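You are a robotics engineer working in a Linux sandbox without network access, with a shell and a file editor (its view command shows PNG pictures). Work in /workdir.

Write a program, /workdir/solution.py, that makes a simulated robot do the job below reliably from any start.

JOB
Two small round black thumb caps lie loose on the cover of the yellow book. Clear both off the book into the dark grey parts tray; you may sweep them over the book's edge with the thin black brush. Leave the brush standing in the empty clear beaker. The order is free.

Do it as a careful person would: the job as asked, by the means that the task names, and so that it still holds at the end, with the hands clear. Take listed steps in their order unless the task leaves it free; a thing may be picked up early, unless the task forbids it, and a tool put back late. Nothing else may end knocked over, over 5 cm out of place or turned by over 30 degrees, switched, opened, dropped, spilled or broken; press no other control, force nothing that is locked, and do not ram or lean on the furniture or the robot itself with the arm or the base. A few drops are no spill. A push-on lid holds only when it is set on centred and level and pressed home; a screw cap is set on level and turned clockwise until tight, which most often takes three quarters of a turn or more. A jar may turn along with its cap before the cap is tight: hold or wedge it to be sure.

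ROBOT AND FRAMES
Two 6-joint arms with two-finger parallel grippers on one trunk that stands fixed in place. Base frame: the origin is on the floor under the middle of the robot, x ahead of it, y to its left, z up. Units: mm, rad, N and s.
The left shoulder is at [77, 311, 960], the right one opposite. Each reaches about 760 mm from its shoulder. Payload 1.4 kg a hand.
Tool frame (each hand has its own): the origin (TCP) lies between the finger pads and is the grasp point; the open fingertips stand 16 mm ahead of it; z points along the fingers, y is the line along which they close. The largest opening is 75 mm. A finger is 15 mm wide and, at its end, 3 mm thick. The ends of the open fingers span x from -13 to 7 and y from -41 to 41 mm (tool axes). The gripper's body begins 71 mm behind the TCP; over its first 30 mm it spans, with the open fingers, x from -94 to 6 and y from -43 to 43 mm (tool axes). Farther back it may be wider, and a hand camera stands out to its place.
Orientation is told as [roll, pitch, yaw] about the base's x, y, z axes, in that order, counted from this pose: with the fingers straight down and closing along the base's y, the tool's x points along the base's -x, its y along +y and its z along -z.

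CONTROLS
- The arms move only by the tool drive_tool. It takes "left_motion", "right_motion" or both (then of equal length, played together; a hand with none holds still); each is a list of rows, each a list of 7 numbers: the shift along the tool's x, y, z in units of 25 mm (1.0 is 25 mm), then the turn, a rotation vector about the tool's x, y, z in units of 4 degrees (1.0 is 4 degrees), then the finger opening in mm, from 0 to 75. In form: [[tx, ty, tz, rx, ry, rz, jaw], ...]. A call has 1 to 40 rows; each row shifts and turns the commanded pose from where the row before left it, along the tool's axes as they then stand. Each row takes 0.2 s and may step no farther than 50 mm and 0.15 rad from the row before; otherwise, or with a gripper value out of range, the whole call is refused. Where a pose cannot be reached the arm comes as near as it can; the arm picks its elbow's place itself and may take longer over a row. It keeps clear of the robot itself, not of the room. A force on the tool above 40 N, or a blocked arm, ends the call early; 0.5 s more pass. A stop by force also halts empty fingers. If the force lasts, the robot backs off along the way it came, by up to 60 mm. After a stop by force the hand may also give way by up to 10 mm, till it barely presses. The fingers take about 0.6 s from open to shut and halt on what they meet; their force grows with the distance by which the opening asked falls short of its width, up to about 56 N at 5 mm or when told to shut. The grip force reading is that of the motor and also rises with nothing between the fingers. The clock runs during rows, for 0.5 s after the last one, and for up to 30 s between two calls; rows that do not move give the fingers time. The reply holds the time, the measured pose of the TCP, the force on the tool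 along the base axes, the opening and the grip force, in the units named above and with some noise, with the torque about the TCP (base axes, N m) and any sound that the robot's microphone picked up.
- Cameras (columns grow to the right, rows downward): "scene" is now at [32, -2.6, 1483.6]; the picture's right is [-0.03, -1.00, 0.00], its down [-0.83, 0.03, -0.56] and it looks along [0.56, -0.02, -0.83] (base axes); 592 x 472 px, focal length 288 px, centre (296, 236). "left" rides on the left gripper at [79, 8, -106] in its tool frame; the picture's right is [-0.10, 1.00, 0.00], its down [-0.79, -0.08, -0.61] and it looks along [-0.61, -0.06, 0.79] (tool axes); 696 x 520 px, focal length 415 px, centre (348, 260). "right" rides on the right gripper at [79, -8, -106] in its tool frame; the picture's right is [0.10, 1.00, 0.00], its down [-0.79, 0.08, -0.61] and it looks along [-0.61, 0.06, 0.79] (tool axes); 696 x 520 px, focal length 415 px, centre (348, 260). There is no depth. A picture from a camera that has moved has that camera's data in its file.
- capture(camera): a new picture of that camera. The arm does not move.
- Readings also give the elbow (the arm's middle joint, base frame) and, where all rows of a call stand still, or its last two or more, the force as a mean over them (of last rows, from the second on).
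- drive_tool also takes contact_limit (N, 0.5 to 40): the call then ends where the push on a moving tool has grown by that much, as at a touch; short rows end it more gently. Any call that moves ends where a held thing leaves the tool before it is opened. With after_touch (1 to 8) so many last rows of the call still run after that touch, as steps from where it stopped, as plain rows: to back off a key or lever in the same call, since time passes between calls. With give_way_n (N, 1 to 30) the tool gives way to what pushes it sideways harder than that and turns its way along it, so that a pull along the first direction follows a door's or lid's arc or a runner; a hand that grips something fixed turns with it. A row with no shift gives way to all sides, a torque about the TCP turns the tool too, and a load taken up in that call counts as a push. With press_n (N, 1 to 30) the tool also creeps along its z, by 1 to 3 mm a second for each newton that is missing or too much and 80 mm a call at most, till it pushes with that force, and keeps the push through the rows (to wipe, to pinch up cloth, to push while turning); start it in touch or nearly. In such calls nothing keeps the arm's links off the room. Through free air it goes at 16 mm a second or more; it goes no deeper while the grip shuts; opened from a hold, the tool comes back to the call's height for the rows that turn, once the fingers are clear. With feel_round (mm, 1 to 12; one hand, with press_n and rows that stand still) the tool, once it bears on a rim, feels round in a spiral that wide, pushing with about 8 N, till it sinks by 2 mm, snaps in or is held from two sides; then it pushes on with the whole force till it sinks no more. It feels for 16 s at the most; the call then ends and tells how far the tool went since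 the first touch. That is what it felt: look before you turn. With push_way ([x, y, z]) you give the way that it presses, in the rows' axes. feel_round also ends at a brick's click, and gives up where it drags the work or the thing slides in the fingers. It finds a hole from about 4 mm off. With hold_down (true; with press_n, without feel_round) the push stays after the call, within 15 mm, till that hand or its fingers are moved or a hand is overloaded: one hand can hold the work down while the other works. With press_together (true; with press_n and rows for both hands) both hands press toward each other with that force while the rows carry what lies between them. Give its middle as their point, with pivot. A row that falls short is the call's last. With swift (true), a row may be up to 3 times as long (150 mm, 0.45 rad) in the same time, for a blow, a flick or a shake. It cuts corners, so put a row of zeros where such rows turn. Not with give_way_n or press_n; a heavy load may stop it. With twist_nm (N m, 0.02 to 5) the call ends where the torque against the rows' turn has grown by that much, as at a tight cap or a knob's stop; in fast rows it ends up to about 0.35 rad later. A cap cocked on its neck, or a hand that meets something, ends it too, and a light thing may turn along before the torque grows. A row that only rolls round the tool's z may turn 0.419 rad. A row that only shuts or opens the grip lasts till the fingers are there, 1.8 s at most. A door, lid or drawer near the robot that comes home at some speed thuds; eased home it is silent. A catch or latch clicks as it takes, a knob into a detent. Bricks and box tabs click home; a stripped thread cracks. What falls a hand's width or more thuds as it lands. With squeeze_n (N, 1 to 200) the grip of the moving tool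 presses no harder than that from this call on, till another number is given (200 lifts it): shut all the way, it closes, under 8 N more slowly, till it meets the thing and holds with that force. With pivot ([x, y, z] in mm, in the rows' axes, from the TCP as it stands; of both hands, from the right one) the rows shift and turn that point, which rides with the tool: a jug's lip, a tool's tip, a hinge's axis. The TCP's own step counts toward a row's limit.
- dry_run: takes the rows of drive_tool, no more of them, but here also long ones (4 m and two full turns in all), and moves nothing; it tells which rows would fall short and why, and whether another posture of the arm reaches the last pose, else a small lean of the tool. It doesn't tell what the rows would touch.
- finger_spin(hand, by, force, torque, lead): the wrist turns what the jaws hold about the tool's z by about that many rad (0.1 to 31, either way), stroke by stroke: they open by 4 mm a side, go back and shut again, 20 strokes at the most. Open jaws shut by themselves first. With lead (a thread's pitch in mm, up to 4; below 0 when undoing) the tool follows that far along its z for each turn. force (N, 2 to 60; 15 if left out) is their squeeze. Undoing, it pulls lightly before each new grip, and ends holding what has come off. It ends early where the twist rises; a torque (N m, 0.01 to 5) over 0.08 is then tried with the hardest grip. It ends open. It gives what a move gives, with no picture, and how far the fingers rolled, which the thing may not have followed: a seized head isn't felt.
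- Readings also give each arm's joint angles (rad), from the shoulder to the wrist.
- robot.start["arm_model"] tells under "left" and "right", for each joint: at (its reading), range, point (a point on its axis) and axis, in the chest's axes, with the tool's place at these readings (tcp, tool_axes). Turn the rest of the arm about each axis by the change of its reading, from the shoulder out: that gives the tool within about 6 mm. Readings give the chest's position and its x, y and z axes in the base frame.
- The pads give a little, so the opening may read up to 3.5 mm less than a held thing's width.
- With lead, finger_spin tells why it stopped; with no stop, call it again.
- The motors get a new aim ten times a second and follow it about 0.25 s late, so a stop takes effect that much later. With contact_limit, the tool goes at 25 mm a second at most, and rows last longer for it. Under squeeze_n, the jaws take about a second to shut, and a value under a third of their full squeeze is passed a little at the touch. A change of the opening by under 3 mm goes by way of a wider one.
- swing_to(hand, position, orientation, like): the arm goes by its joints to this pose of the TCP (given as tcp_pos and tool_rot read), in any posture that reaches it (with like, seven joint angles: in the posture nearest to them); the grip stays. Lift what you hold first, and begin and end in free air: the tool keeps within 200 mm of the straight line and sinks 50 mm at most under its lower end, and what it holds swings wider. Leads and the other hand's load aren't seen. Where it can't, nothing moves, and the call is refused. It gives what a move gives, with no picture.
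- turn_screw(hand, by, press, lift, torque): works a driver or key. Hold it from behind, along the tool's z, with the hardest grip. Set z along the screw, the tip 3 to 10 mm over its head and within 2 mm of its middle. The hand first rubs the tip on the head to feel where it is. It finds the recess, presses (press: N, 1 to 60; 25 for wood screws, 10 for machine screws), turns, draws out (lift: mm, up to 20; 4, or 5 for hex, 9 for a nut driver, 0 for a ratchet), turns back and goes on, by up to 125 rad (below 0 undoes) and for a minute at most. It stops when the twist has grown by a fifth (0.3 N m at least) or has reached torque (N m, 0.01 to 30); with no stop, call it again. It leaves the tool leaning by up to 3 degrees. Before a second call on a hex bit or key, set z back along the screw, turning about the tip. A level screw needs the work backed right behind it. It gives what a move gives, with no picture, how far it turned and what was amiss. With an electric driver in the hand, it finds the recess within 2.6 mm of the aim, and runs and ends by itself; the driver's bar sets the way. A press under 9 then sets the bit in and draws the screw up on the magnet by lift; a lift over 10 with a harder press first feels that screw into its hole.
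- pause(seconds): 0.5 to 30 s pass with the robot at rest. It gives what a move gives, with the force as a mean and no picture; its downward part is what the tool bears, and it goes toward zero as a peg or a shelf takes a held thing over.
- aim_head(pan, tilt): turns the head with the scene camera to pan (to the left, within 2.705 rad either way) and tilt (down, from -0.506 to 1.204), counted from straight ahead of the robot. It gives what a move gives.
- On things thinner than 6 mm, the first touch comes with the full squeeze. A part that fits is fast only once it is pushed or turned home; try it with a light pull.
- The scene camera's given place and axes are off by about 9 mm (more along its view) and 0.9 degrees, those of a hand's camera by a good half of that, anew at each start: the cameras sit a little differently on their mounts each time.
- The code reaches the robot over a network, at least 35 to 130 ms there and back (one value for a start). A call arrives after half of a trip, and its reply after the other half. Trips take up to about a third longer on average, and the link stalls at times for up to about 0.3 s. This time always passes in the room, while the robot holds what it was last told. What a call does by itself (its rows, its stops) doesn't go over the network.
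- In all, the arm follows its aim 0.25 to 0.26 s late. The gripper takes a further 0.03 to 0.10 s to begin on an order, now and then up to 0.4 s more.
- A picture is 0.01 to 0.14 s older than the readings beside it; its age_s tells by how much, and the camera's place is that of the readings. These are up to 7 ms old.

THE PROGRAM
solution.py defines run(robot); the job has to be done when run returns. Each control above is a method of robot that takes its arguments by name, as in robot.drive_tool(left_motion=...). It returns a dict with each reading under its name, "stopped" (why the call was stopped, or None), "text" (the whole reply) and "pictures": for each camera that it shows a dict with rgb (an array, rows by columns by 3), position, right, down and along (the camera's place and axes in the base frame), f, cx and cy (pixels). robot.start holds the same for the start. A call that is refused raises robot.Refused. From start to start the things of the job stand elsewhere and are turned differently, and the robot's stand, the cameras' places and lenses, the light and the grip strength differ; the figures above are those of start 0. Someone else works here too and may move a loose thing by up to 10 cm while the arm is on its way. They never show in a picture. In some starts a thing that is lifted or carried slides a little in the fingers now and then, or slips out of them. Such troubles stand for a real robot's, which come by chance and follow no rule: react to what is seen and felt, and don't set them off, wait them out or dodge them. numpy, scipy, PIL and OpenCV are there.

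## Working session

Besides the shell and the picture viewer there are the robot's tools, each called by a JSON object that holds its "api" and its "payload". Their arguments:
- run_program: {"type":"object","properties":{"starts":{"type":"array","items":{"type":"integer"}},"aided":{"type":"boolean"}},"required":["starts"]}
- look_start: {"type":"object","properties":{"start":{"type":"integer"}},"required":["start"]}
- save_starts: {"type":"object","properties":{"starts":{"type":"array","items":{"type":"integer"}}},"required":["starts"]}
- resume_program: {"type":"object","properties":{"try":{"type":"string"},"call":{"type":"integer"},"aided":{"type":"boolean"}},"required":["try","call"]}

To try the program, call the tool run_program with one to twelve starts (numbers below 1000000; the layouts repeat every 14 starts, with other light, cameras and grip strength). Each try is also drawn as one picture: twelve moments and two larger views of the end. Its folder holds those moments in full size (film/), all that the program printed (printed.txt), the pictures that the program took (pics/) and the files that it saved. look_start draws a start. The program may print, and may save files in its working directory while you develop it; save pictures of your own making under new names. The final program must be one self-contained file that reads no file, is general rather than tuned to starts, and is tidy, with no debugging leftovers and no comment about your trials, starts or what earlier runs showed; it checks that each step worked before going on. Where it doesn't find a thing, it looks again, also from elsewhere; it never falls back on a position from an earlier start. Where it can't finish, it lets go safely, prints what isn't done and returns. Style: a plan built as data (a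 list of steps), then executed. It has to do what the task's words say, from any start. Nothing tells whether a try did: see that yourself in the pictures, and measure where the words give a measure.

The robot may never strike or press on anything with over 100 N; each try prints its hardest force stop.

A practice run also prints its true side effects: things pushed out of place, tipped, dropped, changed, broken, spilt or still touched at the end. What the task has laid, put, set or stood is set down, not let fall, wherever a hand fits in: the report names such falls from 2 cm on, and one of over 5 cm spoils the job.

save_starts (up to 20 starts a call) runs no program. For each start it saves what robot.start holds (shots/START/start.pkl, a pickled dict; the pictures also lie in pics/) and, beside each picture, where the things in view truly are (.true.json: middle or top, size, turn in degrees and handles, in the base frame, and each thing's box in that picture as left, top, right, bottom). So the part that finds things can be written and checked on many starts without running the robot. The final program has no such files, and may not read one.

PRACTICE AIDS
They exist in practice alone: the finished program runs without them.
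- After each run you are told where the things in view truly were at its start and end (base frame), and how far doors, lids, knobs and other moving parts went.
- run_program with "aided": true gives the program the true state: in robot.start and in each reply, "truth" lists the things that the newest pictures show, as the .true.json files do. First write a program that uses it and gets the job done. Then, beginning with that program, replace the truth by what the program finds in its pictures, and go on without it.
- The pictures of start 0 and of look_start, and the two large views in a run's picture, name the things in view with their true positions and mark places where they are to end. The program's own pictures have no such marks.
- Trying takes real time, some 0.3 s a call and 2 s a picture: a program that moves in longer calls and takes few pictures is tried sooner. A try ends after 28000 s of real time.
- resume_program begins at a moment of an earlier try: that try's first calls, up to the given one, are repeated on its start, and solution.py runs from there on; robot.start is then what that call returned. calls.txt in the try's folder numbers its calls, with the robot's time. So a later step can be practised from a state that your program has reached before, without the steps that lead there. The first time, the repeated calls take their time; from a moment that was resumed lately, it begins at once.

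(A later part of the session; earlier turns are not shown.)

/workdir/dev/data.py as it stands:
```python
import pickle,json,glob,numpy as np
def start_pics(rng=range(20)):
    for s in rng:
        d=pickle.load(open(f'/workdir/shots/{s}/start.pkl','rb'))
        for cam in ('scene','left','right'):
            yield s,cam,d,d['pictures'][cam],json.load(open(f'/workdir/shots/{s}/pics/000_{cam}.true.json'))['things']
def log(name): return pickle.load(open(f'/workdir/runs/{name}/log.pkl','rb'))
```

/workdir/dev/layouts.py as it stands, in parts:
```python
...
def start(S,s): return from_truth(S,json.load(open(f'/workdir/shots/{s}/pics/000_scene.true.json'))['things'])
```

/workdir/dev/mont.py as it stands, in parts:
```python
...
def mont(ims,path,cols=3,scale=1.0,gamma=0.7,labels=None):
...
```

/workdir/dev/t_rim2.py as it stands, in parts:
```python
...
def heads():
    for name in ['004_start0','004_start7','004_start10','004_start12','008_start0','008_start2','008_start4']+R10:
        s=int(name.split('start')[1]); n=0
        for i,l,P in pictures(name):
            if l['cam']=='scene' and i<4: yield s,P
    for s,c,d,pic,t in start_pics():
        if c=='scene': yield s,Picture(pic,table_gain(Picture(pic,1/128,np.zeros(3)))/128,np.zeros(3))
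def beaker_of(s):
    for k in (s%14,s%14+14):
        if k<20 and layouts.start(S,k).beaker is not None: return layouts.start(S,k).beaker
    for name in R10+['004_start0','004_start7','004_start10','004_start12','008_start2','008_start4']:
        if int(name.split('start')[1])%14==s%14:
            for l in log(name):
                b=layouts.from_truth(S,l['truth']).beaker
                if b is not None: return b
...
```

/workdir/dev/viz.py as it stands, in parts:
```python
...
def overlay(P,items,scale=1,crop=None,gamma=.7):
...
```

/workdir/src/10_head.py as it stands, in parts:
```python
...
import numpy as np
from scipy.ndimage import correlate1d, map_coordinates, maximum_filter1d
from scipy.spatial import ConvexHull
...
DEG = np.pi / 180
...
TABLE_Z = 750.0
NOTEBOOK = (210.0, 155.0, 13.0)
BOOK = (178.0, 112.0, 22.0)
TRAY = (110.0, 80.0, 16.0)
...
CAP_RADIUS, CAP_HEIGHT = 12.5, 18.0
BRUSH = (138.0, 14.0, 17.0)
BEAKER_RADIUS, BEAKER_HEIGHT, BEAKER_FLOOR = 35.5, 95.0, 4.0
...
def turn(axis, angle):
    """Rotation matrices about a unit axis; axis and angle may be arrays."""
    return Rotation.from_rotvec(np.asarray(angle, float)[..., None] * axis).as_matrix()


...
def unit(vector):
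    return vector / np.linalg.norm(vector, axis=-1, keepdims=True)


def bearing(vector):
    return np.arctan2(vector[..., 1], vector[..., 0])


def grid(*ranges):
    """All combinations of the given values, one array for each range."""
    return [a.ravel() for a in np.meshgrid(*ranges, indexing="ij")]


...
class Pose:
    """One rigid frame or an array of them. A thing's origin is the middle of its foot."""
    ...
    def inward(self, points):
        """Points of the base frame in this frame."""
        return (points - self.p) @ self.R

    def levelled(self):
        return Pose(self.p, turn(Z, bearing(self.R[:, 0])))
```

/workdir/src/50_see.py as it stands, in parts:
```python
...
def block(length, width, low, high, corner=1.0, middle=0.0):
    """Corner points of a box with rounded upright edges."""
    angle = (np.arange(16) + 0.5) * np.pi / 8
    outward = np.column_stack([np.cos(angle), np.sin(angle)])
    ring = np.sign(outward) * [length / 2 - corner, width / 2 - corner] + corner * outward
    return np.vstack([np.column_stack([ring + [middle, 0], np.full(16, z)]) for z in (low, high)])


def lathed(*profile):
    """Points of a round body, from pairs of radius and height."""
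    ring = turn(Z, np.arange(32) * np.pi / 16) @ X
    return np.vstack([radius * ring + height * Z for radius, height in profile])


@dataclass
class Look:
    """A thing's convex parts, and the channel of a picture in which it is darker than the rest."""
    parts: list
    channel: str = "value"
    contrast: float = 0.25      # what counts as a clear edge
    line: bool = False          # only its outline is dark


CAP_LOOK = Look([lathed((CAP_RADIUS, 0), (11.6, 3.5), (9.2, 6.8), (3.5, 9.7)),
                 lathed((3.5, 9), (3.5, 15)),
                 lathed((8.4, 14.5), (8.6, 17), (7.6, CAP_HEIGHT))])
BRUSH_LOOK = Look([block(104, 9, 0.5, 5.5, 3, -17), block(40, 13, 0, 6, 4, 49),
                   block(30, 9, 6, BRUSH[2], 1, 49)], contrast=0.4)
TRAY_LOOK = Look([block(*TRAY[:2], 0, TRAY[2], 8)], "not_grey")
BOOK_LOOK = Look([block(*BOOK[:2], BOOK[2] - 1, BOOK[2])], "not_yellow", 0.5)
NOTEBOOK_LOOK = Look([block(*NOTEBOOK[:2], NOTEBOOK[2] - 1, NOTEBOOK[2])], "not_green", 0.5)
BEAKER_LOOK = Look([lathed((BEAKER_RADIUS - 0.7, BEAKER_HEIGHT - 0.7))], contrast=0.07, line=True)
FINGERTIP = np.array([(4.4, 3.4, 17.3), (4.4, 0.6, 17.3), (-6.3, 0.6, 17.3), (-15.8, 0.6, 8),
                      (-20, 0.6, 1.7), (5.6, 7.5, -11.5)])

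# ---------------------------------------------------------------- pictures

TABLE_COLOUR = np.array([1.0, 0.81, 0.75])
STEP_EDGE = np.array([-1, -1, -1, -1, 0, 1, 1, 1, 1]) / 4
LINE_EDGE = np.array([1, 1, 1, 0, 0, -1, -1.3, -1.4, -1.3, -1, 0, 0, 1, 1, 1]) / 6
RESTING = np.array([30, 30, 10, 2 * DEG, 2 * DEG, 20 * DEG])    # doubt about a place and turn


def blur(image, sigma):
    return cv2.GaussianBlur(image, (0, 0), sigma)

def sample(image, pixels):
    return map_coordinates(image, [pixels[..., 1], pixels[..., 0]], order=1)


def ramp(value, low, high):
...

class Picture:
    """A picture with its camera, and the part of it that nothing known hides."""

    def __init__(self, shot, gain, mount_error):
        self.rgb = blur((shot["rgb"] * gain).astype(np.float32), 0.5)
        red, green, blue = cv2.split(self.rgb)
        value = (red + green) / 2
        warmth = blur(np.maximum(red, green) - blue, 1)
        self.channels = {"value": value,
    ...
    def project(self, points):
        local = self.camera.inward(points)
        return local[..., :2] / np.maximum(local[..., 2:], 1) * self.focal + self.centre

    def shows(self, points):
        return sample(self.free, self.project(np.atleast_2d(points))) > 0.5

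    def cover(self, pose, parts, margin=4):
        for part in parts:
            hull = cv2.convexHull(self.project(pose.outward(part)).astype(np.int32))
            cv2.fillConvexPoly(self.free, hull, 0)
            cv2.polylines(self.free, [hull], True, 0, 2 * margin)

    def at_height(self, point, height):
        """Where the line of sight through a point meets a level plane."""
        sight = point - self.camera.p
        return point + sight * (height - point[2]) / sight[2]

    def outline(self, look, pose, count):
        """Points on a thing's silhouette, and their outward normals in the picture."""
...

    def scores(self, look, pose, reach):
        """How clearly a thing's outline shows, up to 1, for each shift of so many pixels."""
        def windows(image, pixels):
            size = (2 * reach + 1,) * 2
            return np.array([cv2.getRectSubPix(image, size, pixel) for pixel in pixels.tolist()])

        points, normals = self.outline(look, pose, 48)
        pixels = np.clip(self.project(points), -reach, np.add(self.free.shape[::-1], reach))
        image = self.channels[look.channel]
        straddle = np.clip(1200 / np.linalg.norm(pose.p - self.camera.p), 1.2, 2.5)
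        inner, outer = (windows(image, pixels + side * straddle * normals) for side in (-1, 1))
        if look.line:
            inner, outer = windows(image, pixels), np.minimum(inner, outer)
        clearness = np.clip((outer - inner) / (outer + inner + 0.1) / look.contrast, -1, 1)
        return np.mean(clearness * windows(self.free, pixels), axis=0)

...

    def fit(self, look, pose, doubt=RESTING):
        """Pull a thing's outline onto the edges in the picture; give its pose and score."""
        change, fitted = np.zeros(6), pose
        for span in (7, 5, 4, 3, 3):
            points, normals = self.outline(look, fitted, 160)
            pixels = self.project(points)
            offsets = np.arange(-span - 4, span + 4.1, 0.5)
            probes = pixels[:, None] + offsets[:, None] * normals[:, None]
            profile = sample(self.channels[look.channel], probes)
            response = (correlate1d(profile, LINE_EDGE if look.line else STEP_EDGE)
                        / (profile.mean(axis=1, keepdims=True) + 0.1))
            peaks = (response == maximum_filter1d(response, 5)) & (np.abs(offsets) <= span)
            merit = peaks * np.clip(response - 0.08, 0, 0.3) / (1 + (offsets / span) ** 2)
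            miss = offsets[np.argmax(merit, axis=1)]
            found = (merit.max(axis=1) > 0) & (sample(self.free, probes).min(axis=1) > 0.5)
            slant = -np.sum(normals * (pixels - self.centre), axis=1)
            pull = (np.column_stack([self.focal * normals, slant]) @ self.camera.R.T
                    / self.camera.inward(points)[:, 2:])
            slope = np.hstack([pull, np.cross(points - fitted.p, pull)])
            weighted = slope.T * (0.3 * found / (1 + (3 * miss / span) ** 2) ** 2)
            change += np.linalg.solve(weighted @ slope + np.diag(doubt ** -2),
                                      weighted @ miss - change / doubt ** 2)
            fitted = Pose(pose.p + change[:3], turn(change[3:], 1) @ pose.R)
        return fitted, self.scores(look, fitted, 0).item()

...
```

View /workdir/pics/m.png

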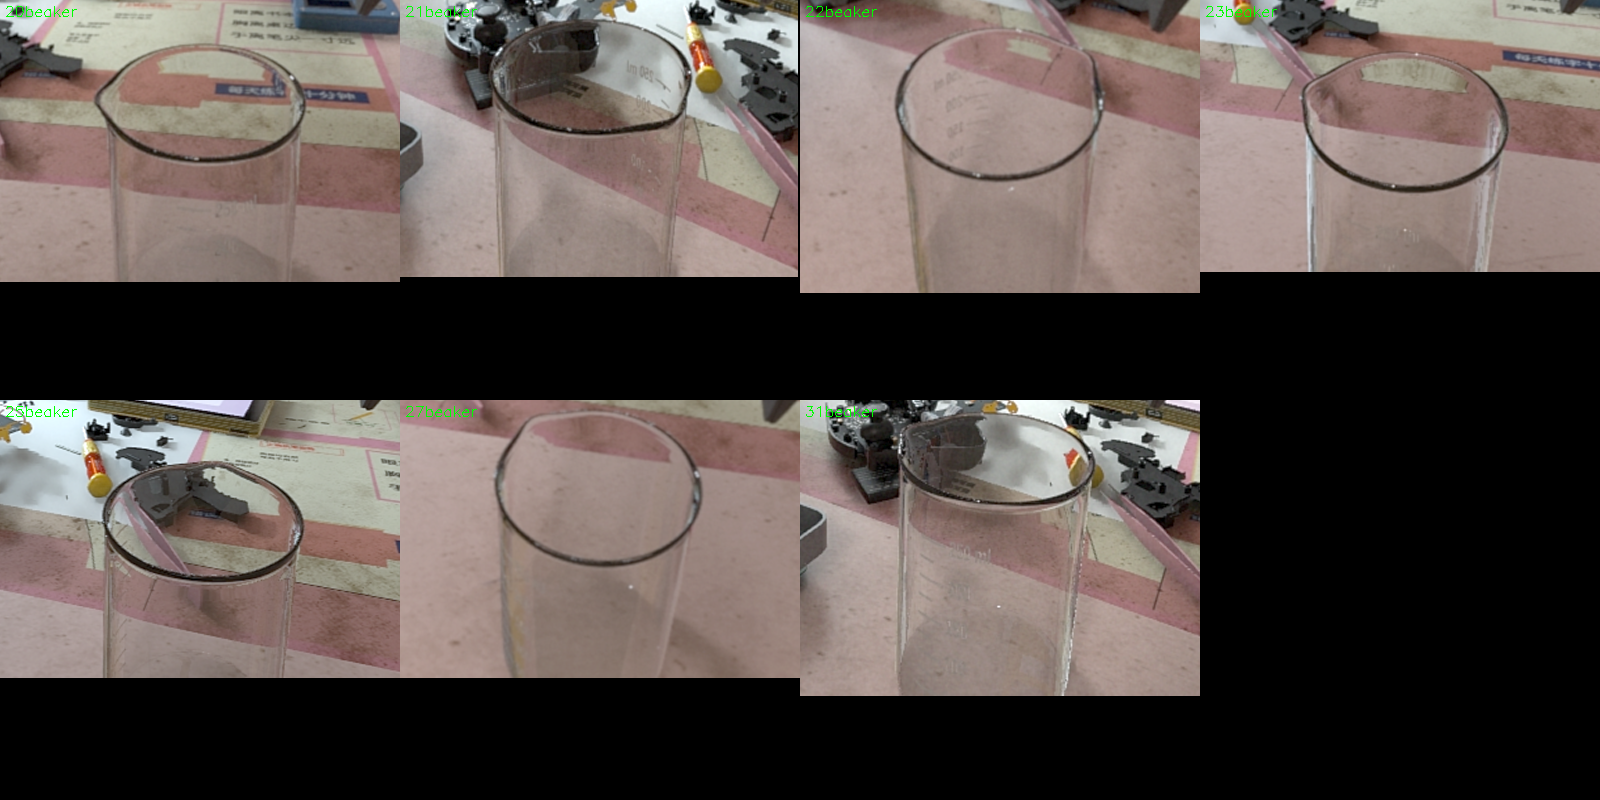

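```bash
cd /workdir && cat > dev/t_show2.py <<'E'
import sys
from data import *; from mont import mont
Lg=[l for n in sys.argv[1].split(',') for l in log(n) if l['tag'] in sys.argv[2].split(',')]
ims=[l['pic']['rgb'] if l['cam']=='scene' else l['pic']['rgb'][::-1,::-1] for l in Lg]
mont(ims,'pics/m.png',cols=int(sys.argv[3]),scale=float(sys.argv[4]),labels=[l['tag']+' '+l['cam'] for l in Lg])
E
./py dev/t_show2.py 008_start0,008_start2,008_start4 brush_lift,over,watch_over,head_over,inside,watch_in,watch_after 4 .55
```

```text
(no output)
```

View /workdir/pics/m.png

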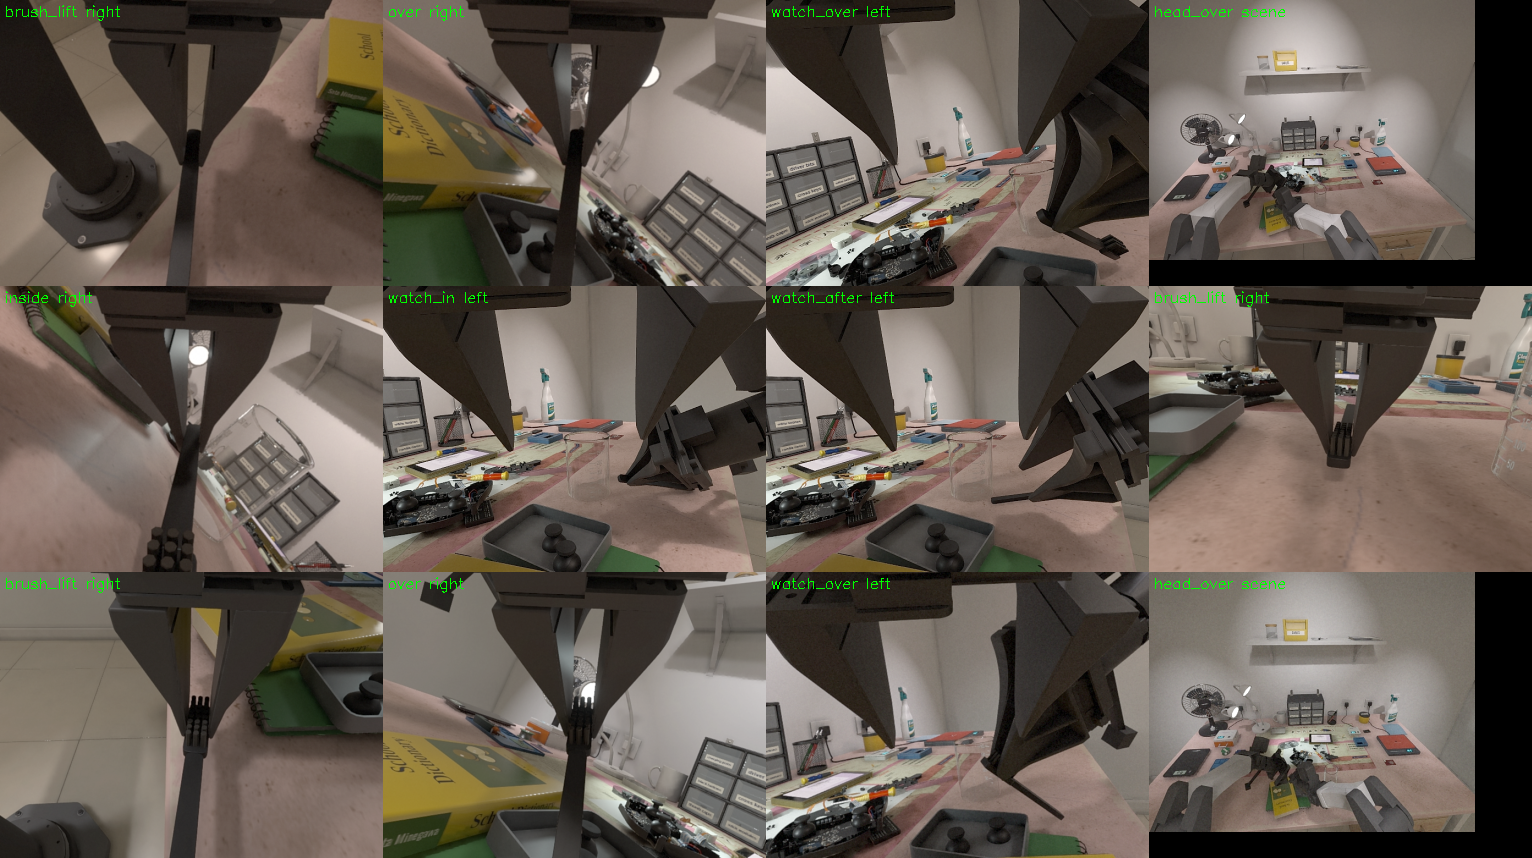

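```bash
cd /workdir && ./py - <<'E'
import re
s=open('src/50_see.py').read()
a=s.index('@dataclass\nclass Look'); b=s.index('FINGERTIP =')
s=s[:a]+'''@dataclass
class Look:
    """A thing's convex parts, and the channel of a picture in which it is darker than the rest."""
    parts: list
    yaws: tuple = (0.0,)        # the turns on its foot that look different
    channel: str = "value"
    contrast: float = 0.25      # what counts as a clear edge
    line: bool = False          # only its outline is dark

    def tumbled(self, axes, yaws):
        """The same thing, resting on another side."""
        points = np.vstack(self.parts) @ axes.T
        foot = points.min(axis=0) + np.ptp(points, axis=0) * [0.5, 0.5, 0]
        return replace(self, parts=[part @ axes.T - foot for part in self.parts], yaws=yaws)


HALF_TURN = tuple(np.arange(0, 180, 6) * DEG)
CAP_LOOK = Look([lathed((CAP_RADIUS, 0), (11.6, 3.5), (9.2, 6.8), (3.5, 9.7)),
                 lathed((3.5, 9), (3.5, 15)),
                 lathed((8.4, 14.5), (8.6, 17), (7.6, CAP_HEIGHT))])
CAP_LOOKS = [CAP_LOOK, CAP_LOOK.tumbled(turn(Y, np.pi), (0.0,)),
             CAP_LOOK.tumbled(turn(Y, 104 * DEG), tuple(np.arange(0, 360, 30) * DEG))]
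BRUSH_LOOK = Look([block(104, 9, 0.5, 5.5, 3, -17), block(40, 13, 0, 6, 4, 49),
                   block(30, 9, 6, BRUSH[2], 1, 49)], HALF_TURN, contrast=0.4)
BRUSH_LOOKS = [BRUSH_LOOK.tumbled(turn(X, roll * DEG), HALF_TURN) for roll in (0, 90, -90, 180)]
TRAY_LOOK = Look([block(*TRAY[:2], 0, TRAY[2], 8)], HALF_TURN, "not_grey")
BOOK_LOOK = Look([block(*BOOK[:2], BOOK[2] - 1, BOOK[2])], HALF_TURN, "not_yellow", 0.5)
NOTEBOOK_LOOK = Look([block(*NOTEBOOK[:2], NOTEBOOK[2] - 1, NOTEBOOK[2])], HALF_TURN, "not_green", 0.5)
BEAKER_LOOK = Look([lathed((BEAKER_RADIUS - 0.7, BEAKER_HEIGHT - 0.7))], contrast=0.06, line=True)
'''+s[b:]
s=s.replace('''def sample(image, pixels):
    return map_coordinates(image, [pixels[..., 1], pixels[..., 0]], order=1)
''','''def sample(image, pixels):
    places = np.asarray(pixels, np.float32).reshape(len(pixels), -1, 2)
    return cv2.remap(image, places, None, cv2.INTER_LINEAR).reshape(pixels.shape[:-1])
''')
a=s.index('    def scores('); b=s.index('    def fit(')
s=s[:a]+'''    def pixel_size(self, point):
        return np.linalg.norm(point - self.camera.p) / self.focal

    def straddle(self, point):
        """How many pixels to either side of an outline its contrast is judged."""
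        return 1.3 + 1.3 / self.pixel_size(point)

    def scores(self, look, pose, shifts):
        """How clearly a thing's outline shows, up to 1, at each shift from a pose."""
        points, normals = self.outline(look, pose, 48)
        lens = np.float32(self.camera.R @ np.array([[self.focal, 0, 0], [0, self.focal, 0],
                                                    [*self.centre, 1]]))
        column, row, depth = (np.add.outer(a, b, dtype=np.float32) for a, b in
                              zip((shifts @ lens).T, ((points - self.camera.p) @ lens).T))
        pixels = cv2.merge([column / np.maximum(depth, 1), row / np.maximum(depth, 1)])
        image, across = self.channels[look.channel], np.float32(self.straddle(pose.p) * normals)
        inner, outer = sample(image, pixels - across), sample(image, pixels + across)
        if look.line:
            inner, outer = sample(image, pixels), np.minimum(inner, outer) + np.abs(inner - outer) / 8
        clearness = np.clip((outer - inner) / (outer + inner + 0.1) / look.contrast, -1, 1)
        return np.mean(clearness * sample(self.free, pixels), axis=1)

    def search(self, look, poses, reach, plane=None):
        """The best match of the poses, each shifted by up to reach in a plane or across the view."""
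        best = Match(look, None, 0)
        for pose in poses:
            sight = self.camera.inward(pose.p)
            if sight[2] > max(50, *np.abs(sight[:2]) - reach):
                step = self.straddle(pose.p) * self.pixel_size(pose.p) * (0.3 if look.line else 0.8)
                steps = np.linspace(-reach, reach, 2 * min(int(reach / step) + 1, 90) + 1)
                axes = self.camera.R.T[:2] if plane is None else plane
                shifts = np.column_stack(grid(steps, steps)) @ axes
                scores = self.scores(look, pose, shifts)
                if scores.max() > best.score:
                    best = Match(look, pose + shifts[scores.argmax()], scores.max())
        return best

'''+s[b:]
s=s.replace('''"""Pull a thing's outline onto the edges in the picture; give its pose and score."""''','''"""Pull a thing's outline onto the edges in the picture."""''')
a=s.index('        return fitted, self.scores')
s=s[:a]+'''        return Match(look, fitted, self.scores(look, fitted, np.zeros((1, 3))).item())

    def refine(self, match, doubt=RESTING):
        """A rough match with its distance and then its whole pose made good."""
        if match.pose is None:
            return match
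        away = (match.pose.p - self.camera.p) * 0.02
        closer = self.search(match.look, [match.pose + step * away for step in range(-4, 5)], 8)
        return self.fit(match.look, closer.pose or match.pose, doubt)


'''
s=s.replace('''class Picture:''','''@dataclass
class Match:
    """A look laid on a picture, and how well it agrees with it."""
    look: Look
    pose: Pose
    score: float


def best_of(matches):
    return max(matches, key=lambda match: match.score)


class Picture:''')
open('src/50_see.py','w').write(s)
s=open('src/10_head.py').read().replace('correlate1d, map_coordinates, maximum_filter1d','correlate1d, maximum_filter1d')
open('src/10_head.py','w').write(s)
E
cat > src/60_find.py <<'E'
# ---------------------------------------------------------------- finding the things

WORK_MIDDLE, WORK_EXTENT = np.array([620.0, 0.0, TABLE_Z]), (200, 480)


def table_gain(picture):
    """The colour gains that give the bare table its known colour."""
    spots = WORK_MIDDLE + np.column_stack(grid(*[range(-e, e, 8) for e in WORK_EXTENT], [0]))
    red, green, blue = colours = np.array([sample(channel, picture.project(spots))
                                           for channel in cv2.split(picture.rgb)])
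    bare = (picture.shows(spots) & (red > 0.5) & (green > 0.6 * red) & (green < 0.87 * red)
            & (blue > 0.75 * green))
    return TABLE_COLOUR / np.median(colours[:, bare], axis=1) if bare.sum() > 100 else np.ones(3)


def find_mount_error(picture, tool, opening):
    """How far a hand camera sits from its given place, judged by the fingertips it shows."""
    tips = Look([(FINGERTIP + opening / 2 * Y) * [1, side, 1] for side in (-1, 1)], contrast=0.15)
    poses = [tool + step * unit(tool.p - picture.camera.p) for step in range(-20, 21, 4)]
    seen = picture.refine(picture.search(tips, poses, 14), np.r_[[20] * 3, [0.4 * DEG] * 3])
    return (tool.p - seen.pose.p) @ picture.camera.R if seen.score > 0.45 else None


def set_down(picture, match, height):
    """A match's pose, moved along the line of sight until it rests level at a height."""
    rise, pose = np.vstack(match.look.parts)[:, 2].mean(), match.pose
    return Pose(picture.at_height(pose.p + rise * pose.R[:, 2], height + rise) - rise * Z,
                pose.R).levelled()


def find_anywhere(picture, look, middle, extent):
    """The best match in an area for a thing that rests at the height of its middle."""
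    tile = np.linalg.norm(middle - picture.camera.p) / 4
    counts = np.ceil(2 * np.array(extent) / tile)
    steps = [(np.arange(n) * 2 + 1 - n) * e / n for n, e in zip(counts, extent)]
    poses = [Pose(middle + [x, y, 0], turn(Z, yaw)) for x, y, yaw in product(*steps, look.yaws)]
    return picture.refine(picture.search(look, poses, max(extent / counts), np.array([X, Y])))


def find_near(picture, look, pose, reach, turns=(0,)):
    """The best match for a thing that is within reach of a pose."""
    away = unit(pose.p - picture.camera.p)
    poses = [Pose(pose.p + depth * away, pose.R @ turn(Z, angle * DEG))
             for depth, angle in product(np.arange(-24, 25, 12), turns)]
    return picture.refine(picture.search(look, poses, reach))


E
cat > dev/t_head.py <<'E'
from t_rim2 import *
for k,(s,P) in enumerate(heads()):
    if k%2!=int(sys.argv[1]) or k>25: continue
    L=layouts.start(S,s%14); L.beaker=beaker_of(s); o=f'{k:2d} {s:2d}'; t=time.time()
    for nm,look,area,T in (('bo',BOOK_LOOK,(WORK_MIDDLE+13*Z,WORK_EXTENT),L.book),('tr',TRAY_LOOK,(L.book.p,(200,200)),L.tray),('no',NOTEBOOK_LOOK,(L.book.p-13*Z,(60,60)),L.notebook),('br',BRUSH_LOOK,(WORK_MIDDLE,WORK_EXTENT),L.brush),('be',BEAKER_LOOK,(WORK_MIDDLE,WORK_EXTENT),L.beaker)):
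        if nm=='bo': free=P.free.copy()
        if nm=='br': P.free=free
        m=find_anywhere(P,look,*area); r=set_down(P,m,area[0][2]); sc2=0
        if nm!='no': P.cover(m.pose,look.parts,1)
        if nm in('tr','br','be'): sc2=find_anywhere(P,look,*area).score
        T=T or r
        o+=f' |{nm} '+'%3.0f %3.0f %3.0f %.2f %.2f'%(*(r.p-T.p)[:2],((bearing(r.R[:,0])-bearing(T.R[:,0]))/DEG+90)%180-90,m.score,sc2)
    print(o,'%.1fs'%(time.time()-t),flush=True)
E
./mk; (./py dev/t_head.py 0 > /tmp/a0 & ./py dev/t_head.py 1 > /tmp/a1; wait); sort -n /tmp/a0 /tmp/a1
```

```text
 0  0 |bo  -7   4   3 0.90 0.00 |tr  -2   3   1 0.96 0.78 |no  -1   2   1 0.25 0.00 |br  -1   1   0 0.94 0.59 |be   0   6   1 0.51 0.31 5.1s
 1  7 |bo   6  13   2 0.99 0.00 |tr   5   8  -1 0.99 0.68 |no   9   7  -2 0.23 0.00 |br  -1   9  -1 1.00 0.62 |be   2   5  -0 0.65 0.32 6.0s
 2 10 |bo  14  -9   3 0.97 0.00 |tr  17 -10  -0 0.94 0.56 |no  19 -12  -0 0.25 0.00 |br  16  -7  -0 1.00 0.79 |be  15  -7   1 0.55 0.19 5.3s
 3 12 |bo   5   9   2 0.89 0.00 |tr   8   6   0 0.95 0.68 |no  10   6  -0 0.25 0.00 |br   7   9  -1 0.89 0.64 |be   4   7   2 0.76 0.33 5.3s
 4  0 |bo  -7   4   3 0.89 0.00 |tr  -2   3   1 0.97 0.74 |no  -2  -0   1 0.22 0.00 |br  -1   2   0 0.93 0.57 |be   0   7   0 0.54 -0.05 5.9s
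 5  0 |bo  -9  -3   3 0.92 0.00 |tr  -6  -5   1 0.96 0.74 |no  -3  -5   1 0.32 0.00 |br  -4  -4  -0 0.83 0.69 |be  -3  -1   1 0.79 0.35 6.2s
 6  2 |bo  -1   0   3 0.92 0.00 |tr   5  -3   0 0.99 0.70 |no   6  -2   0 0.30 0.00 |br   4  -3   0 1.00 0.58 |be   4  -4   2 0.90 0.33 5.3s
 7  2 |bo  -6  -2   3 0.95 0.00 |tr  -2  -5   0 0.98 0.63 |no  -1  -6  -0 0.28 0.00 |br  -3  -3  -0 1.00 0.64 |be  -2  -3  -0 0.86 0.28 6.3s
 8  4 |bo  -5  -5   2 0.92 0.00 |tr  -5  -6  -1 0.96 0.79 |no  -3 -10  -1 0.20 0.00 |br  -5  -1  -0 1.00 0.78 |be -11  -2  -1 0.53 0.27 6.4s
 9  4 |bo   2   0   2 0.95 0.00 |tr   2  -2   0 0.99 0.78 |no   7  -1  -1 0.36 0.00 |br   2   4  -0 1.00 0.67 |be  -3   2   0 0.71 0.14 6.6s
10 20 |bo -15   2   3 0.98 0.00 |tr -11   1   0 0.98 0.75 |no  -9  -1  -0 0.27 0.00 |br -12  -2  -1 0.89 0.71 |be -12   1   0 0.82 0.29 5.6s
11 20 |bo -21   2   3 0.98 0.00 |tr -18   1   0 0.98 0.72 |no -15  -1   0 0.29 0.00 |br -16   5  -0 0.84 0.66 |be -19   3  -1 0.93 0.23 6.1s
12 21 |bo   0   1   2 0.99 0.00 |tr   5  -4  -0 0.97 0.71 |no   5  -4   0 0.22 0.00 |br   1  -6  -1 1.00 0.71 |be   3  -5  -2 0.66 0.30 4.6s
13 21 |bo  -8   2   3 0.98 0.00 |tr  -5  -1  -0 0.98 0.76 |no  -1  -0  -0 0.29 0.00 |br  -8  -2  -0 1.00 0.68 |be  -5  -1   3 0.77 0.20 4.4s
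14 22 |bo -15  -4   2 0.99 0.00 |tr -14  -6   1 1.00 0.80 |no -10  -7  -0 0.25 0.00 |br -16  -2  -0 0.99 0.65 |be -14  -3   2 0.71 0.21 5.5s
15 22 |bo -13   1   2 0.99 0.00 |tr -14  -0  -1 0.98 0.73 |no  -8  -2  -1 0.30 0.00 |br -17   4  -1 0.99 0.71 |be -16   2  -3 0.68 0.18 5.2s
16 23 |bo  -1  22   4 0.89 0.00 |tr   3  18   2 1.00 0.64 |no   6  19   1 0.28 0.00 |br   8  17   2 0.99 0.66 |be  13  18   1 0.62 0.24 4.8s
17 23 |bo  -6  14   4 0.94 0.00 |tr  -1  12   2 1.00 0.63 |no   1  13   1 0.32 0.00 |br   2  10   1 1.00 0.75 |be   8  11   1 0.84 0.17 5.3s
18 25 |bo  -0  10   2 0.98 0.00 |tr   1   6  -0 0.95 0.63 |no   3   5  -1 0.22 0.00 |br  -9   8  -2 0.89 0.71 |be  -3   2   1 0.52 0.36 6.8s
19 25 |bo  -9  20   2 0.99 0.00 |tr  -8  18   0 0.96 0.70 |no  -3  18  -1 0.33 0.00 |br -14  18  -3 0.85 0.74 |be  -9  16   2 0.57 0.20 6.9s
20 27 |bo  -3   1   3 0.94 0.00 |tr   2  -2   0 0.96 0.69 |no   2  -4   0 0.21 0.00 |br  -1  -1   1 1.00 0.70 |be   5  -1   0 0.62 0.34 5.0s
21 27 |bo  -6  -1   2 0.99 0.00 |tr  -4  -2  -0 0.94 0.76 |no  -0  -3   0 0.30 0.00 |br  -5  -1   1 1.00 0.73 |be  -2  -1   1 0.62 0.33 5.3s
22 29 |bo  -2   3   3 0.82 0.00 |tr   3  -1  -0 0.99 0.70 |no   3  -2   0 0.23 0.00 |br  -2  -1   1 1.00 0.57 |be   2  -4   3 0.53 0.29 4.2s
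23 29 |bo  -9   5   3 0.86 0.00 |tr  -6   2  -0 0.96 0.72 |no  -5   0  -0 0.26 0.00 |br  -9   3   1 1.00 0.69 |be  -6   0   0 0.63 0.10 4.7s
24 31 |bo  15  13   2 0.90 0.00 |tr  17   9  -1 0.98 0.59 |no  20   9  -1 0.23 0.00 |br   7  11   0 1.00 0.44 |be  16   5  -2 0.36 0.41 5.0s
25 31 |bo  13  20   3 0.92 0.00 |tr  16  17  -0 0.96 0.51 |no  20  18  -1 0.32 0.00 |br   9  17   0 1.00 0.57 |be  14  10   0 0.15 0.26 4.6s
```

```bash
cd /workdir && cat > dev/t_rim3.py <<'E'
from t_rim2 import *
x,y=grid(np.arange(420,820,1.5),np.arange(-480,480,1.5)); C=np.column_stack([x,y,0*x+750])
ring=turn(Z,np.arange(48)*np.pi/24)@X
for k,(s,P) in enumerate(heads()):
    if k%2!=int(sys.argv[1]) or (k>25 and k not in (29,33,37,38)): continue
    B=beaker_of(s)
    pix=np.float32(P.project(C[:,None]+34.8*ring+94.3*Z)); t=np.roll(pix,1,1)-np.roll(pix,-1,1); n=unit(t[...,::-1]*np.float32([1,-1]))
    V=P.channels['value']; near=np.linalg.norm(C-B.p,axis=1)<25; far=np.linalg.norm(C-B.p,axis=1)>35
    sm=lambda im,p:np.vstack([sample(im,p[i:i+30000]) for i in range(0,len(p),30000)])
    o='%2d %2d'%(k,s)
    def rim(st,w,con,lo):
        c=sm(V,pix); a,b=sm(V,pix+st*n),sm(V,pix-st*n); ou=np.minimum(a,b)+w*abs(a-b)
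        return np.clip((ou-c)/(ou+c+.1)/con,lo,1).mean(1)
    r,g,bl=cv2.split(P.rgb); red=P.channels['not_grey']
    fp=np.float32(P.project(C[:,None]+35*ring)); n2=unit(fp-fp.mean(1,keepdims=True))
    ri,ro=sm(red,fp-1.7*n2),sm(red,fp+1.7*n2); ft=np.clip((ro-ri)/(ro+ri+.1)/.04,-1,1).mean(1)
    r0=rim(1.7,.125,.06,-1); r1=rim(1.7,.125,.03,-1)
    for sc in (r0,r1,rim(1.7,.2,.03,-1),rim(1.3,.125,.03,-1),rim(2.2,.125,.03,-1),ft,.75*r0+.25*ft,.75*r1+.25*ft,.6*r1+.4*ft):
        o+=' | %.2f %.2f'%(sc[near].max(),sc[far].max())
    print(o,flush=True)
E
(./py dev/t_rim3.py 0 > /tmp/a0 & ./py dev/t_rim3.py 1 > /tmp/a1; wait); sort -n /tmp/a0 /tmp/a1 > /tmp/a2; ./py - <<'E'
import numpy as np
A=np.array([[float(x) for x in l.replace('|',' ').split()] for l in open('/tmp/a2')])
np.set_printoptions(precision=2,suppress=True,linewidth=200)
t,f=A[:,2::2],A[:,3::2]
print('min true',t.min(0)); print('max false',f.max(0)); print('margins',np.sort(t-f,0)[:4],sep='\n'); print((t-f).mean(0))
E
```

```text
min true [0.32 0.42 0.5  0.41 0.35 0.41 0.39 0.46 0.43]
max false [0.47 0.62 0.65 0.57 0.64 1.   0.47 0.49 0.48]
margins
[[-0.02 -0.1  -0.08 -0.08 -0.17 -0.59 -0.03  0.02 -0.03]
 [ 0.   -0.01 -0.03 -0.05 -0.1  -0.32  0.    0.04  0.03]
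 [ 0.02  0.02  0.    0.07 -0.09 -0.31  0.16  0.12  0.17]
 [ 0.08  0.02  0.02  0.09 -0.09 -0.31  0.19  0.16  0.22]]
[ 0.29  0.23  0.22  0.27  0.18 -0.17  0.33  0.32  0.31]
```

```bash
cd /workdir && cat /tmp/a2 | awk '{print $1,$2,"|",$4,$5,"|",$19,$20,"|",$22,$23,"|",$25,$26}' | paste - - 
```

```text
0 0 | 0.66 0.36 | 0.85 0.97 | 0.69 0.30 | 0.73 0.49	1 7 | 0.59 0.34 | 0.66 0.97 | 0.61 0.35 | 0.61 0.39
2 10 | 0.59 0.37 | 0.73 1.00 | 0.60 0.38 | 0.63 0.39	3 12 | 0.81 0.34 | 0.67 0.99 | 0.75 0.32 | 0.78 0.30
4 0 | 0.67 0.32 | 0.86 0.94 | 0.70 0.35 | 0.75 0.45	5 0 | 0.78 0.36 | 0.84 0.92 | 0.79 0.38 | 0.81 0.38
6 2 | 0.93 0.38 | 0.75 0.96 | 0.88 0.32 | 0.91 0.42	7 2 | 0.90 0.33 | 0.66 0.87 | 0.83 0.34 | 0.85 0.40
8 4 | 0.63 0.34 | 0.88 0.97 | 0.68 0.34 | 0.72 0.35	9 4 | 0.74 0.32 | 0.82 0.99 | 0.73 0.31 | 0.76 0.30
10 20 | 0.71 0.41 | 0.91 0.98 | 0.75 0.43 | 0.78 0.45	11 20 | 0.89 0.38 | 0.90 0.98 | 0.88 0.33 | 0.88 0.40
12 21 | 0.70 0.40 | 0.89 1.00 | 0.70 0.39 | 0.72 0.40	13 21 | 0.77 0.40 | 0.93 1.00 | 0.75 0.41 | 0.82 0.48
14 22 | 0.69 0.44 | 0.79 0.99 | 0.69 0.42 | 0.72 0.42	15 22 | 0.66 0.33 | 0.80 0.98 | 0.68 0.31 | 0.70 0.47
16 23 | 0.63 0.34 | 0.67 0.98 | 0.63 0.31 | 0.60 0.44	17 23 | 0.72 0.33 | 0.72 0.87 | 0.71 0.29 | 0.74 0.47
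18 25 | 0.49 0.32 | 0.80 1.00 | 0.56 0.26 | 0.65 0.28	19 25 | 0.65 0.25 | 0.81 0.99 | 0.69 0.25 | 0.76 0.24
20 27 | 0.60 0.41 | 0.85 1.00 | 0.65 0.32 | 0.71 0.34	21 27 | 0.64 0.30 | 0.80 0.95 | 0.65 0.31 | 0.70 0.33
22 29 | 0.50 0.42 | 0.95 0.98 | 0.60 0.41 | 0.63 0.44	23 29 | 0.50 0.33 | 0.86 0.94 | 0.58 0.29 | 0.60 0.48
24 31 | 0.51 0.32 | 0.91 1.00 | 0.59 0.30 | 0.66 0.35	25 31 | 0.32 0.32 | 0.92 0.95 | 0.47 0.31 | 0.53 0.37
29 3 | 0.80 0.43 | 0.92 1.00 | 0.81 0.37 | 0.83 0.37	33 7 | 0.45 0.47 | 0.74 1.00 | 0.47 0.47 | 0.48 0.46
37 11 | 0.42 0.40 | 0.41 1.00 | 0.39 0.42 | 0.46 0.42	38 12 | 0.81 0.45 | 0.71 0.96 | 0.76 0.35 | 0.82 0.38
```

```bash
cd /workdir && ./py - <<'E'
s=open('src/50_see.py').read()
s=s.replace('''    line: bool = False          # only its outline is dark
''','''    line: bool = False          # only its outline is dark
    hint: "Look" = None         # a fainter outline that adds to the evidence
''')
s=s.replace('''contrast=0.06, line=True)''','''contrast=0.06, line=True,
                   hint=Look([lathed((BEAKER_RADIUS, 0))], channel="not_grey", contrast=0.04))''')
s=s.replace('''        return np.mean(clearness * sample(self.free, pixels), axis=1)
''','''        own = np.mean(clearness * sample(self.free, pixels), axis=1)
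        return 0.73 * own + 0.27 * self.scores(look.hint, pose, shifts) if look.hint else own
''')
s=s.replace('HALF_TURN = tuple(np.arange(0, 180, 6) * DEG)','FULL_TURN = tuple(np.arange(0, 360, 6) * DEG)\nHALF_TURN = FULL_TURN[:30]')
s=s.replace('tuple(np.arange(0, 360, 30) * DEG)','FULL_TURN[::5]').replace('], HALF_TURN, contrast=0.4)','], FULL_TURN, contrast=0.4)').replace('roll * DEG), HALF_TURN)','roll * DEG), FULL_TURN)')
open('src/50_see.py','w').write(s)
E
cat > dev/t_head.py <<'E'
from t_rim2 import *
ims=[];lab=[]
for k,(s,P) in enumerate(heads()):
    if k%2!=int(sys.argv[1]) or k>25: continue
    L=layouts.start(S,s%14); L.beaker=beaker_of(s); o=f'{k:2d} {s:2d}'; t=time.time(); it=[]
    for nm,look,area,T in (('br',BRUSH_LOOK,(WORK_MIDDLE,WORK_EXTENT),L.brush),('be',BEAKER_LOOK,(WORK_MIDDLE,WORK_EXTENT),L.beaker)):
        m=find_anywhere(P,look,*area); r=set_down(P,m,area[0][2]); sc2=0
        P.cover(m.pose,look.parts,3)
        m2=find_anywhere(P,look,*area); it+=[(look,m.pose,(0,255,0)),(look,m2.pose,(255,0,0))]
        T=T or r
        o+=f' |{nm} '+'%3.0f %3.0f %3.0f %.2f %.2f'%(*(r.p-T.p)[:2],((bearing(r.R[:,0])-bearing(T.R[:,0]))/DEG+90)%360-90,m.score,m2.score)
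    print(o,'%.1fs'%(time.time()-t),flush=True)
    ims.append(overlay(P,it,1.4,(P.project(WORK_MIDDLE),(200,80)),1)); lab.append(k)
mont(ims,'pics/m%s.png'%sys.argv[1],cols=3,labels=lab)
E
./mk; (./py dev/t_head.py 0 > /tmp/a0 & ./py dev/t_head.py 1 > /tmp/a1; wait); sort -n /tmp/a0 /tmp/a1 | paste - -
```

```text
 0  0 |br  -0   1   1 1.00 0.73 |be   0   6   1 0.58 0.09 6.8s	 1  7 |br  -1   9  -1 1.00 0.62 |be   2   5  -0 0.66 0.32 5.7s
 2 10 |br  16  -7  -0 1.00 0.79 |be  15  -7   1 0.58 0.05 5.0s	 3 12 |br   5   6  -1 0.99 0.74 |be   4   7  -1 0.69 0.28 6.0s
 4  0 |br   0   1   1 1.00 0.57 |be   0   7   0 0.60 0.25 5.5s	 5  0 |br  -3  -6   1 1.00 0.64 |be  -3  -1   1 0.80 0.35 7.2s
 6  2 |br   4  -3   0 1.00 0.75 |be   3  -4   0 0.86 0.29 5.6s	 7  2 |br  -3  -3  -0 1.00 0.65 |be  -2  -3  -0 0.80 0.33 7.0s
 8  4 |br  -5  -1  -0 1.00 0.74 |be -11  -2  -1 0.62 0.26 7.1s	 9  4 |br   2   4  -0 1.00 0.67 |be  -3   2   0 0.72 0.29 6.0s
10 20 |br -11  -1   0 1.00 0.75 |be -12   1   0 0.84 0.29 7.1s	11 20 |br -17   0   1 0.99 0.66 |be -19   3  -1 0.90 0.21 6.9s
12 21 |br   1  -6  -1 1.00 0.71 |be   3  -5  -2 0.68 0.24 4.2s	13 21 |br  -8  -2  -0 1.00 0.68 |be  -5  -1   2 0.77 0.30 3.9s
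14 22 |br -16  -2  -0 0.99 0.76 |be -14  -3   2 0.70 0.19 4.4s	15 22 |br -17   4  -1 0.99 0.71 |be -16   2  -3 0.71 0.32 5.3s
16 23 |br   8  17   2 0.99 0.66 |be  13  18   1 0.62 0.30 6.7s	17 23 |br   2  10   1 1.00 0.74 |be   8  11   1 0.80 0.22 8.0s
18 25 |br  -8   4  -1 1.00 0.76 |be  -3   2   1 0.58 0.26 6.5s	19 25 |br -13  17  -1 1.00 0.68 |be  -9  16   2 0.58 0.21 7.9s
20 27 |br  -0  -0  -0 1.00 0.69 |be   5  -1   0 0.67 0.48 6.0s	21 27 |br  -4  -1   0 1.00 0.73 |be  -1  -1   0 0.55 0.33 6.9s
22 29 |br  -5  -3  -0 1.00 0.57 |be   2  -4   3 0.63 0.18 5.4s	23 29 |br  -9   3 181 1.00 0.73 |be  -6   0   0 0.66 0.36 6.9s
24 31 |br   7  11   0 1.00 0.44 |be  16   5  -2 0.49 0.31 7.2s	25 31 |br   9  17   0 1.00 0.60 |be  14  10   0 0.31 0.28 6.8s
```

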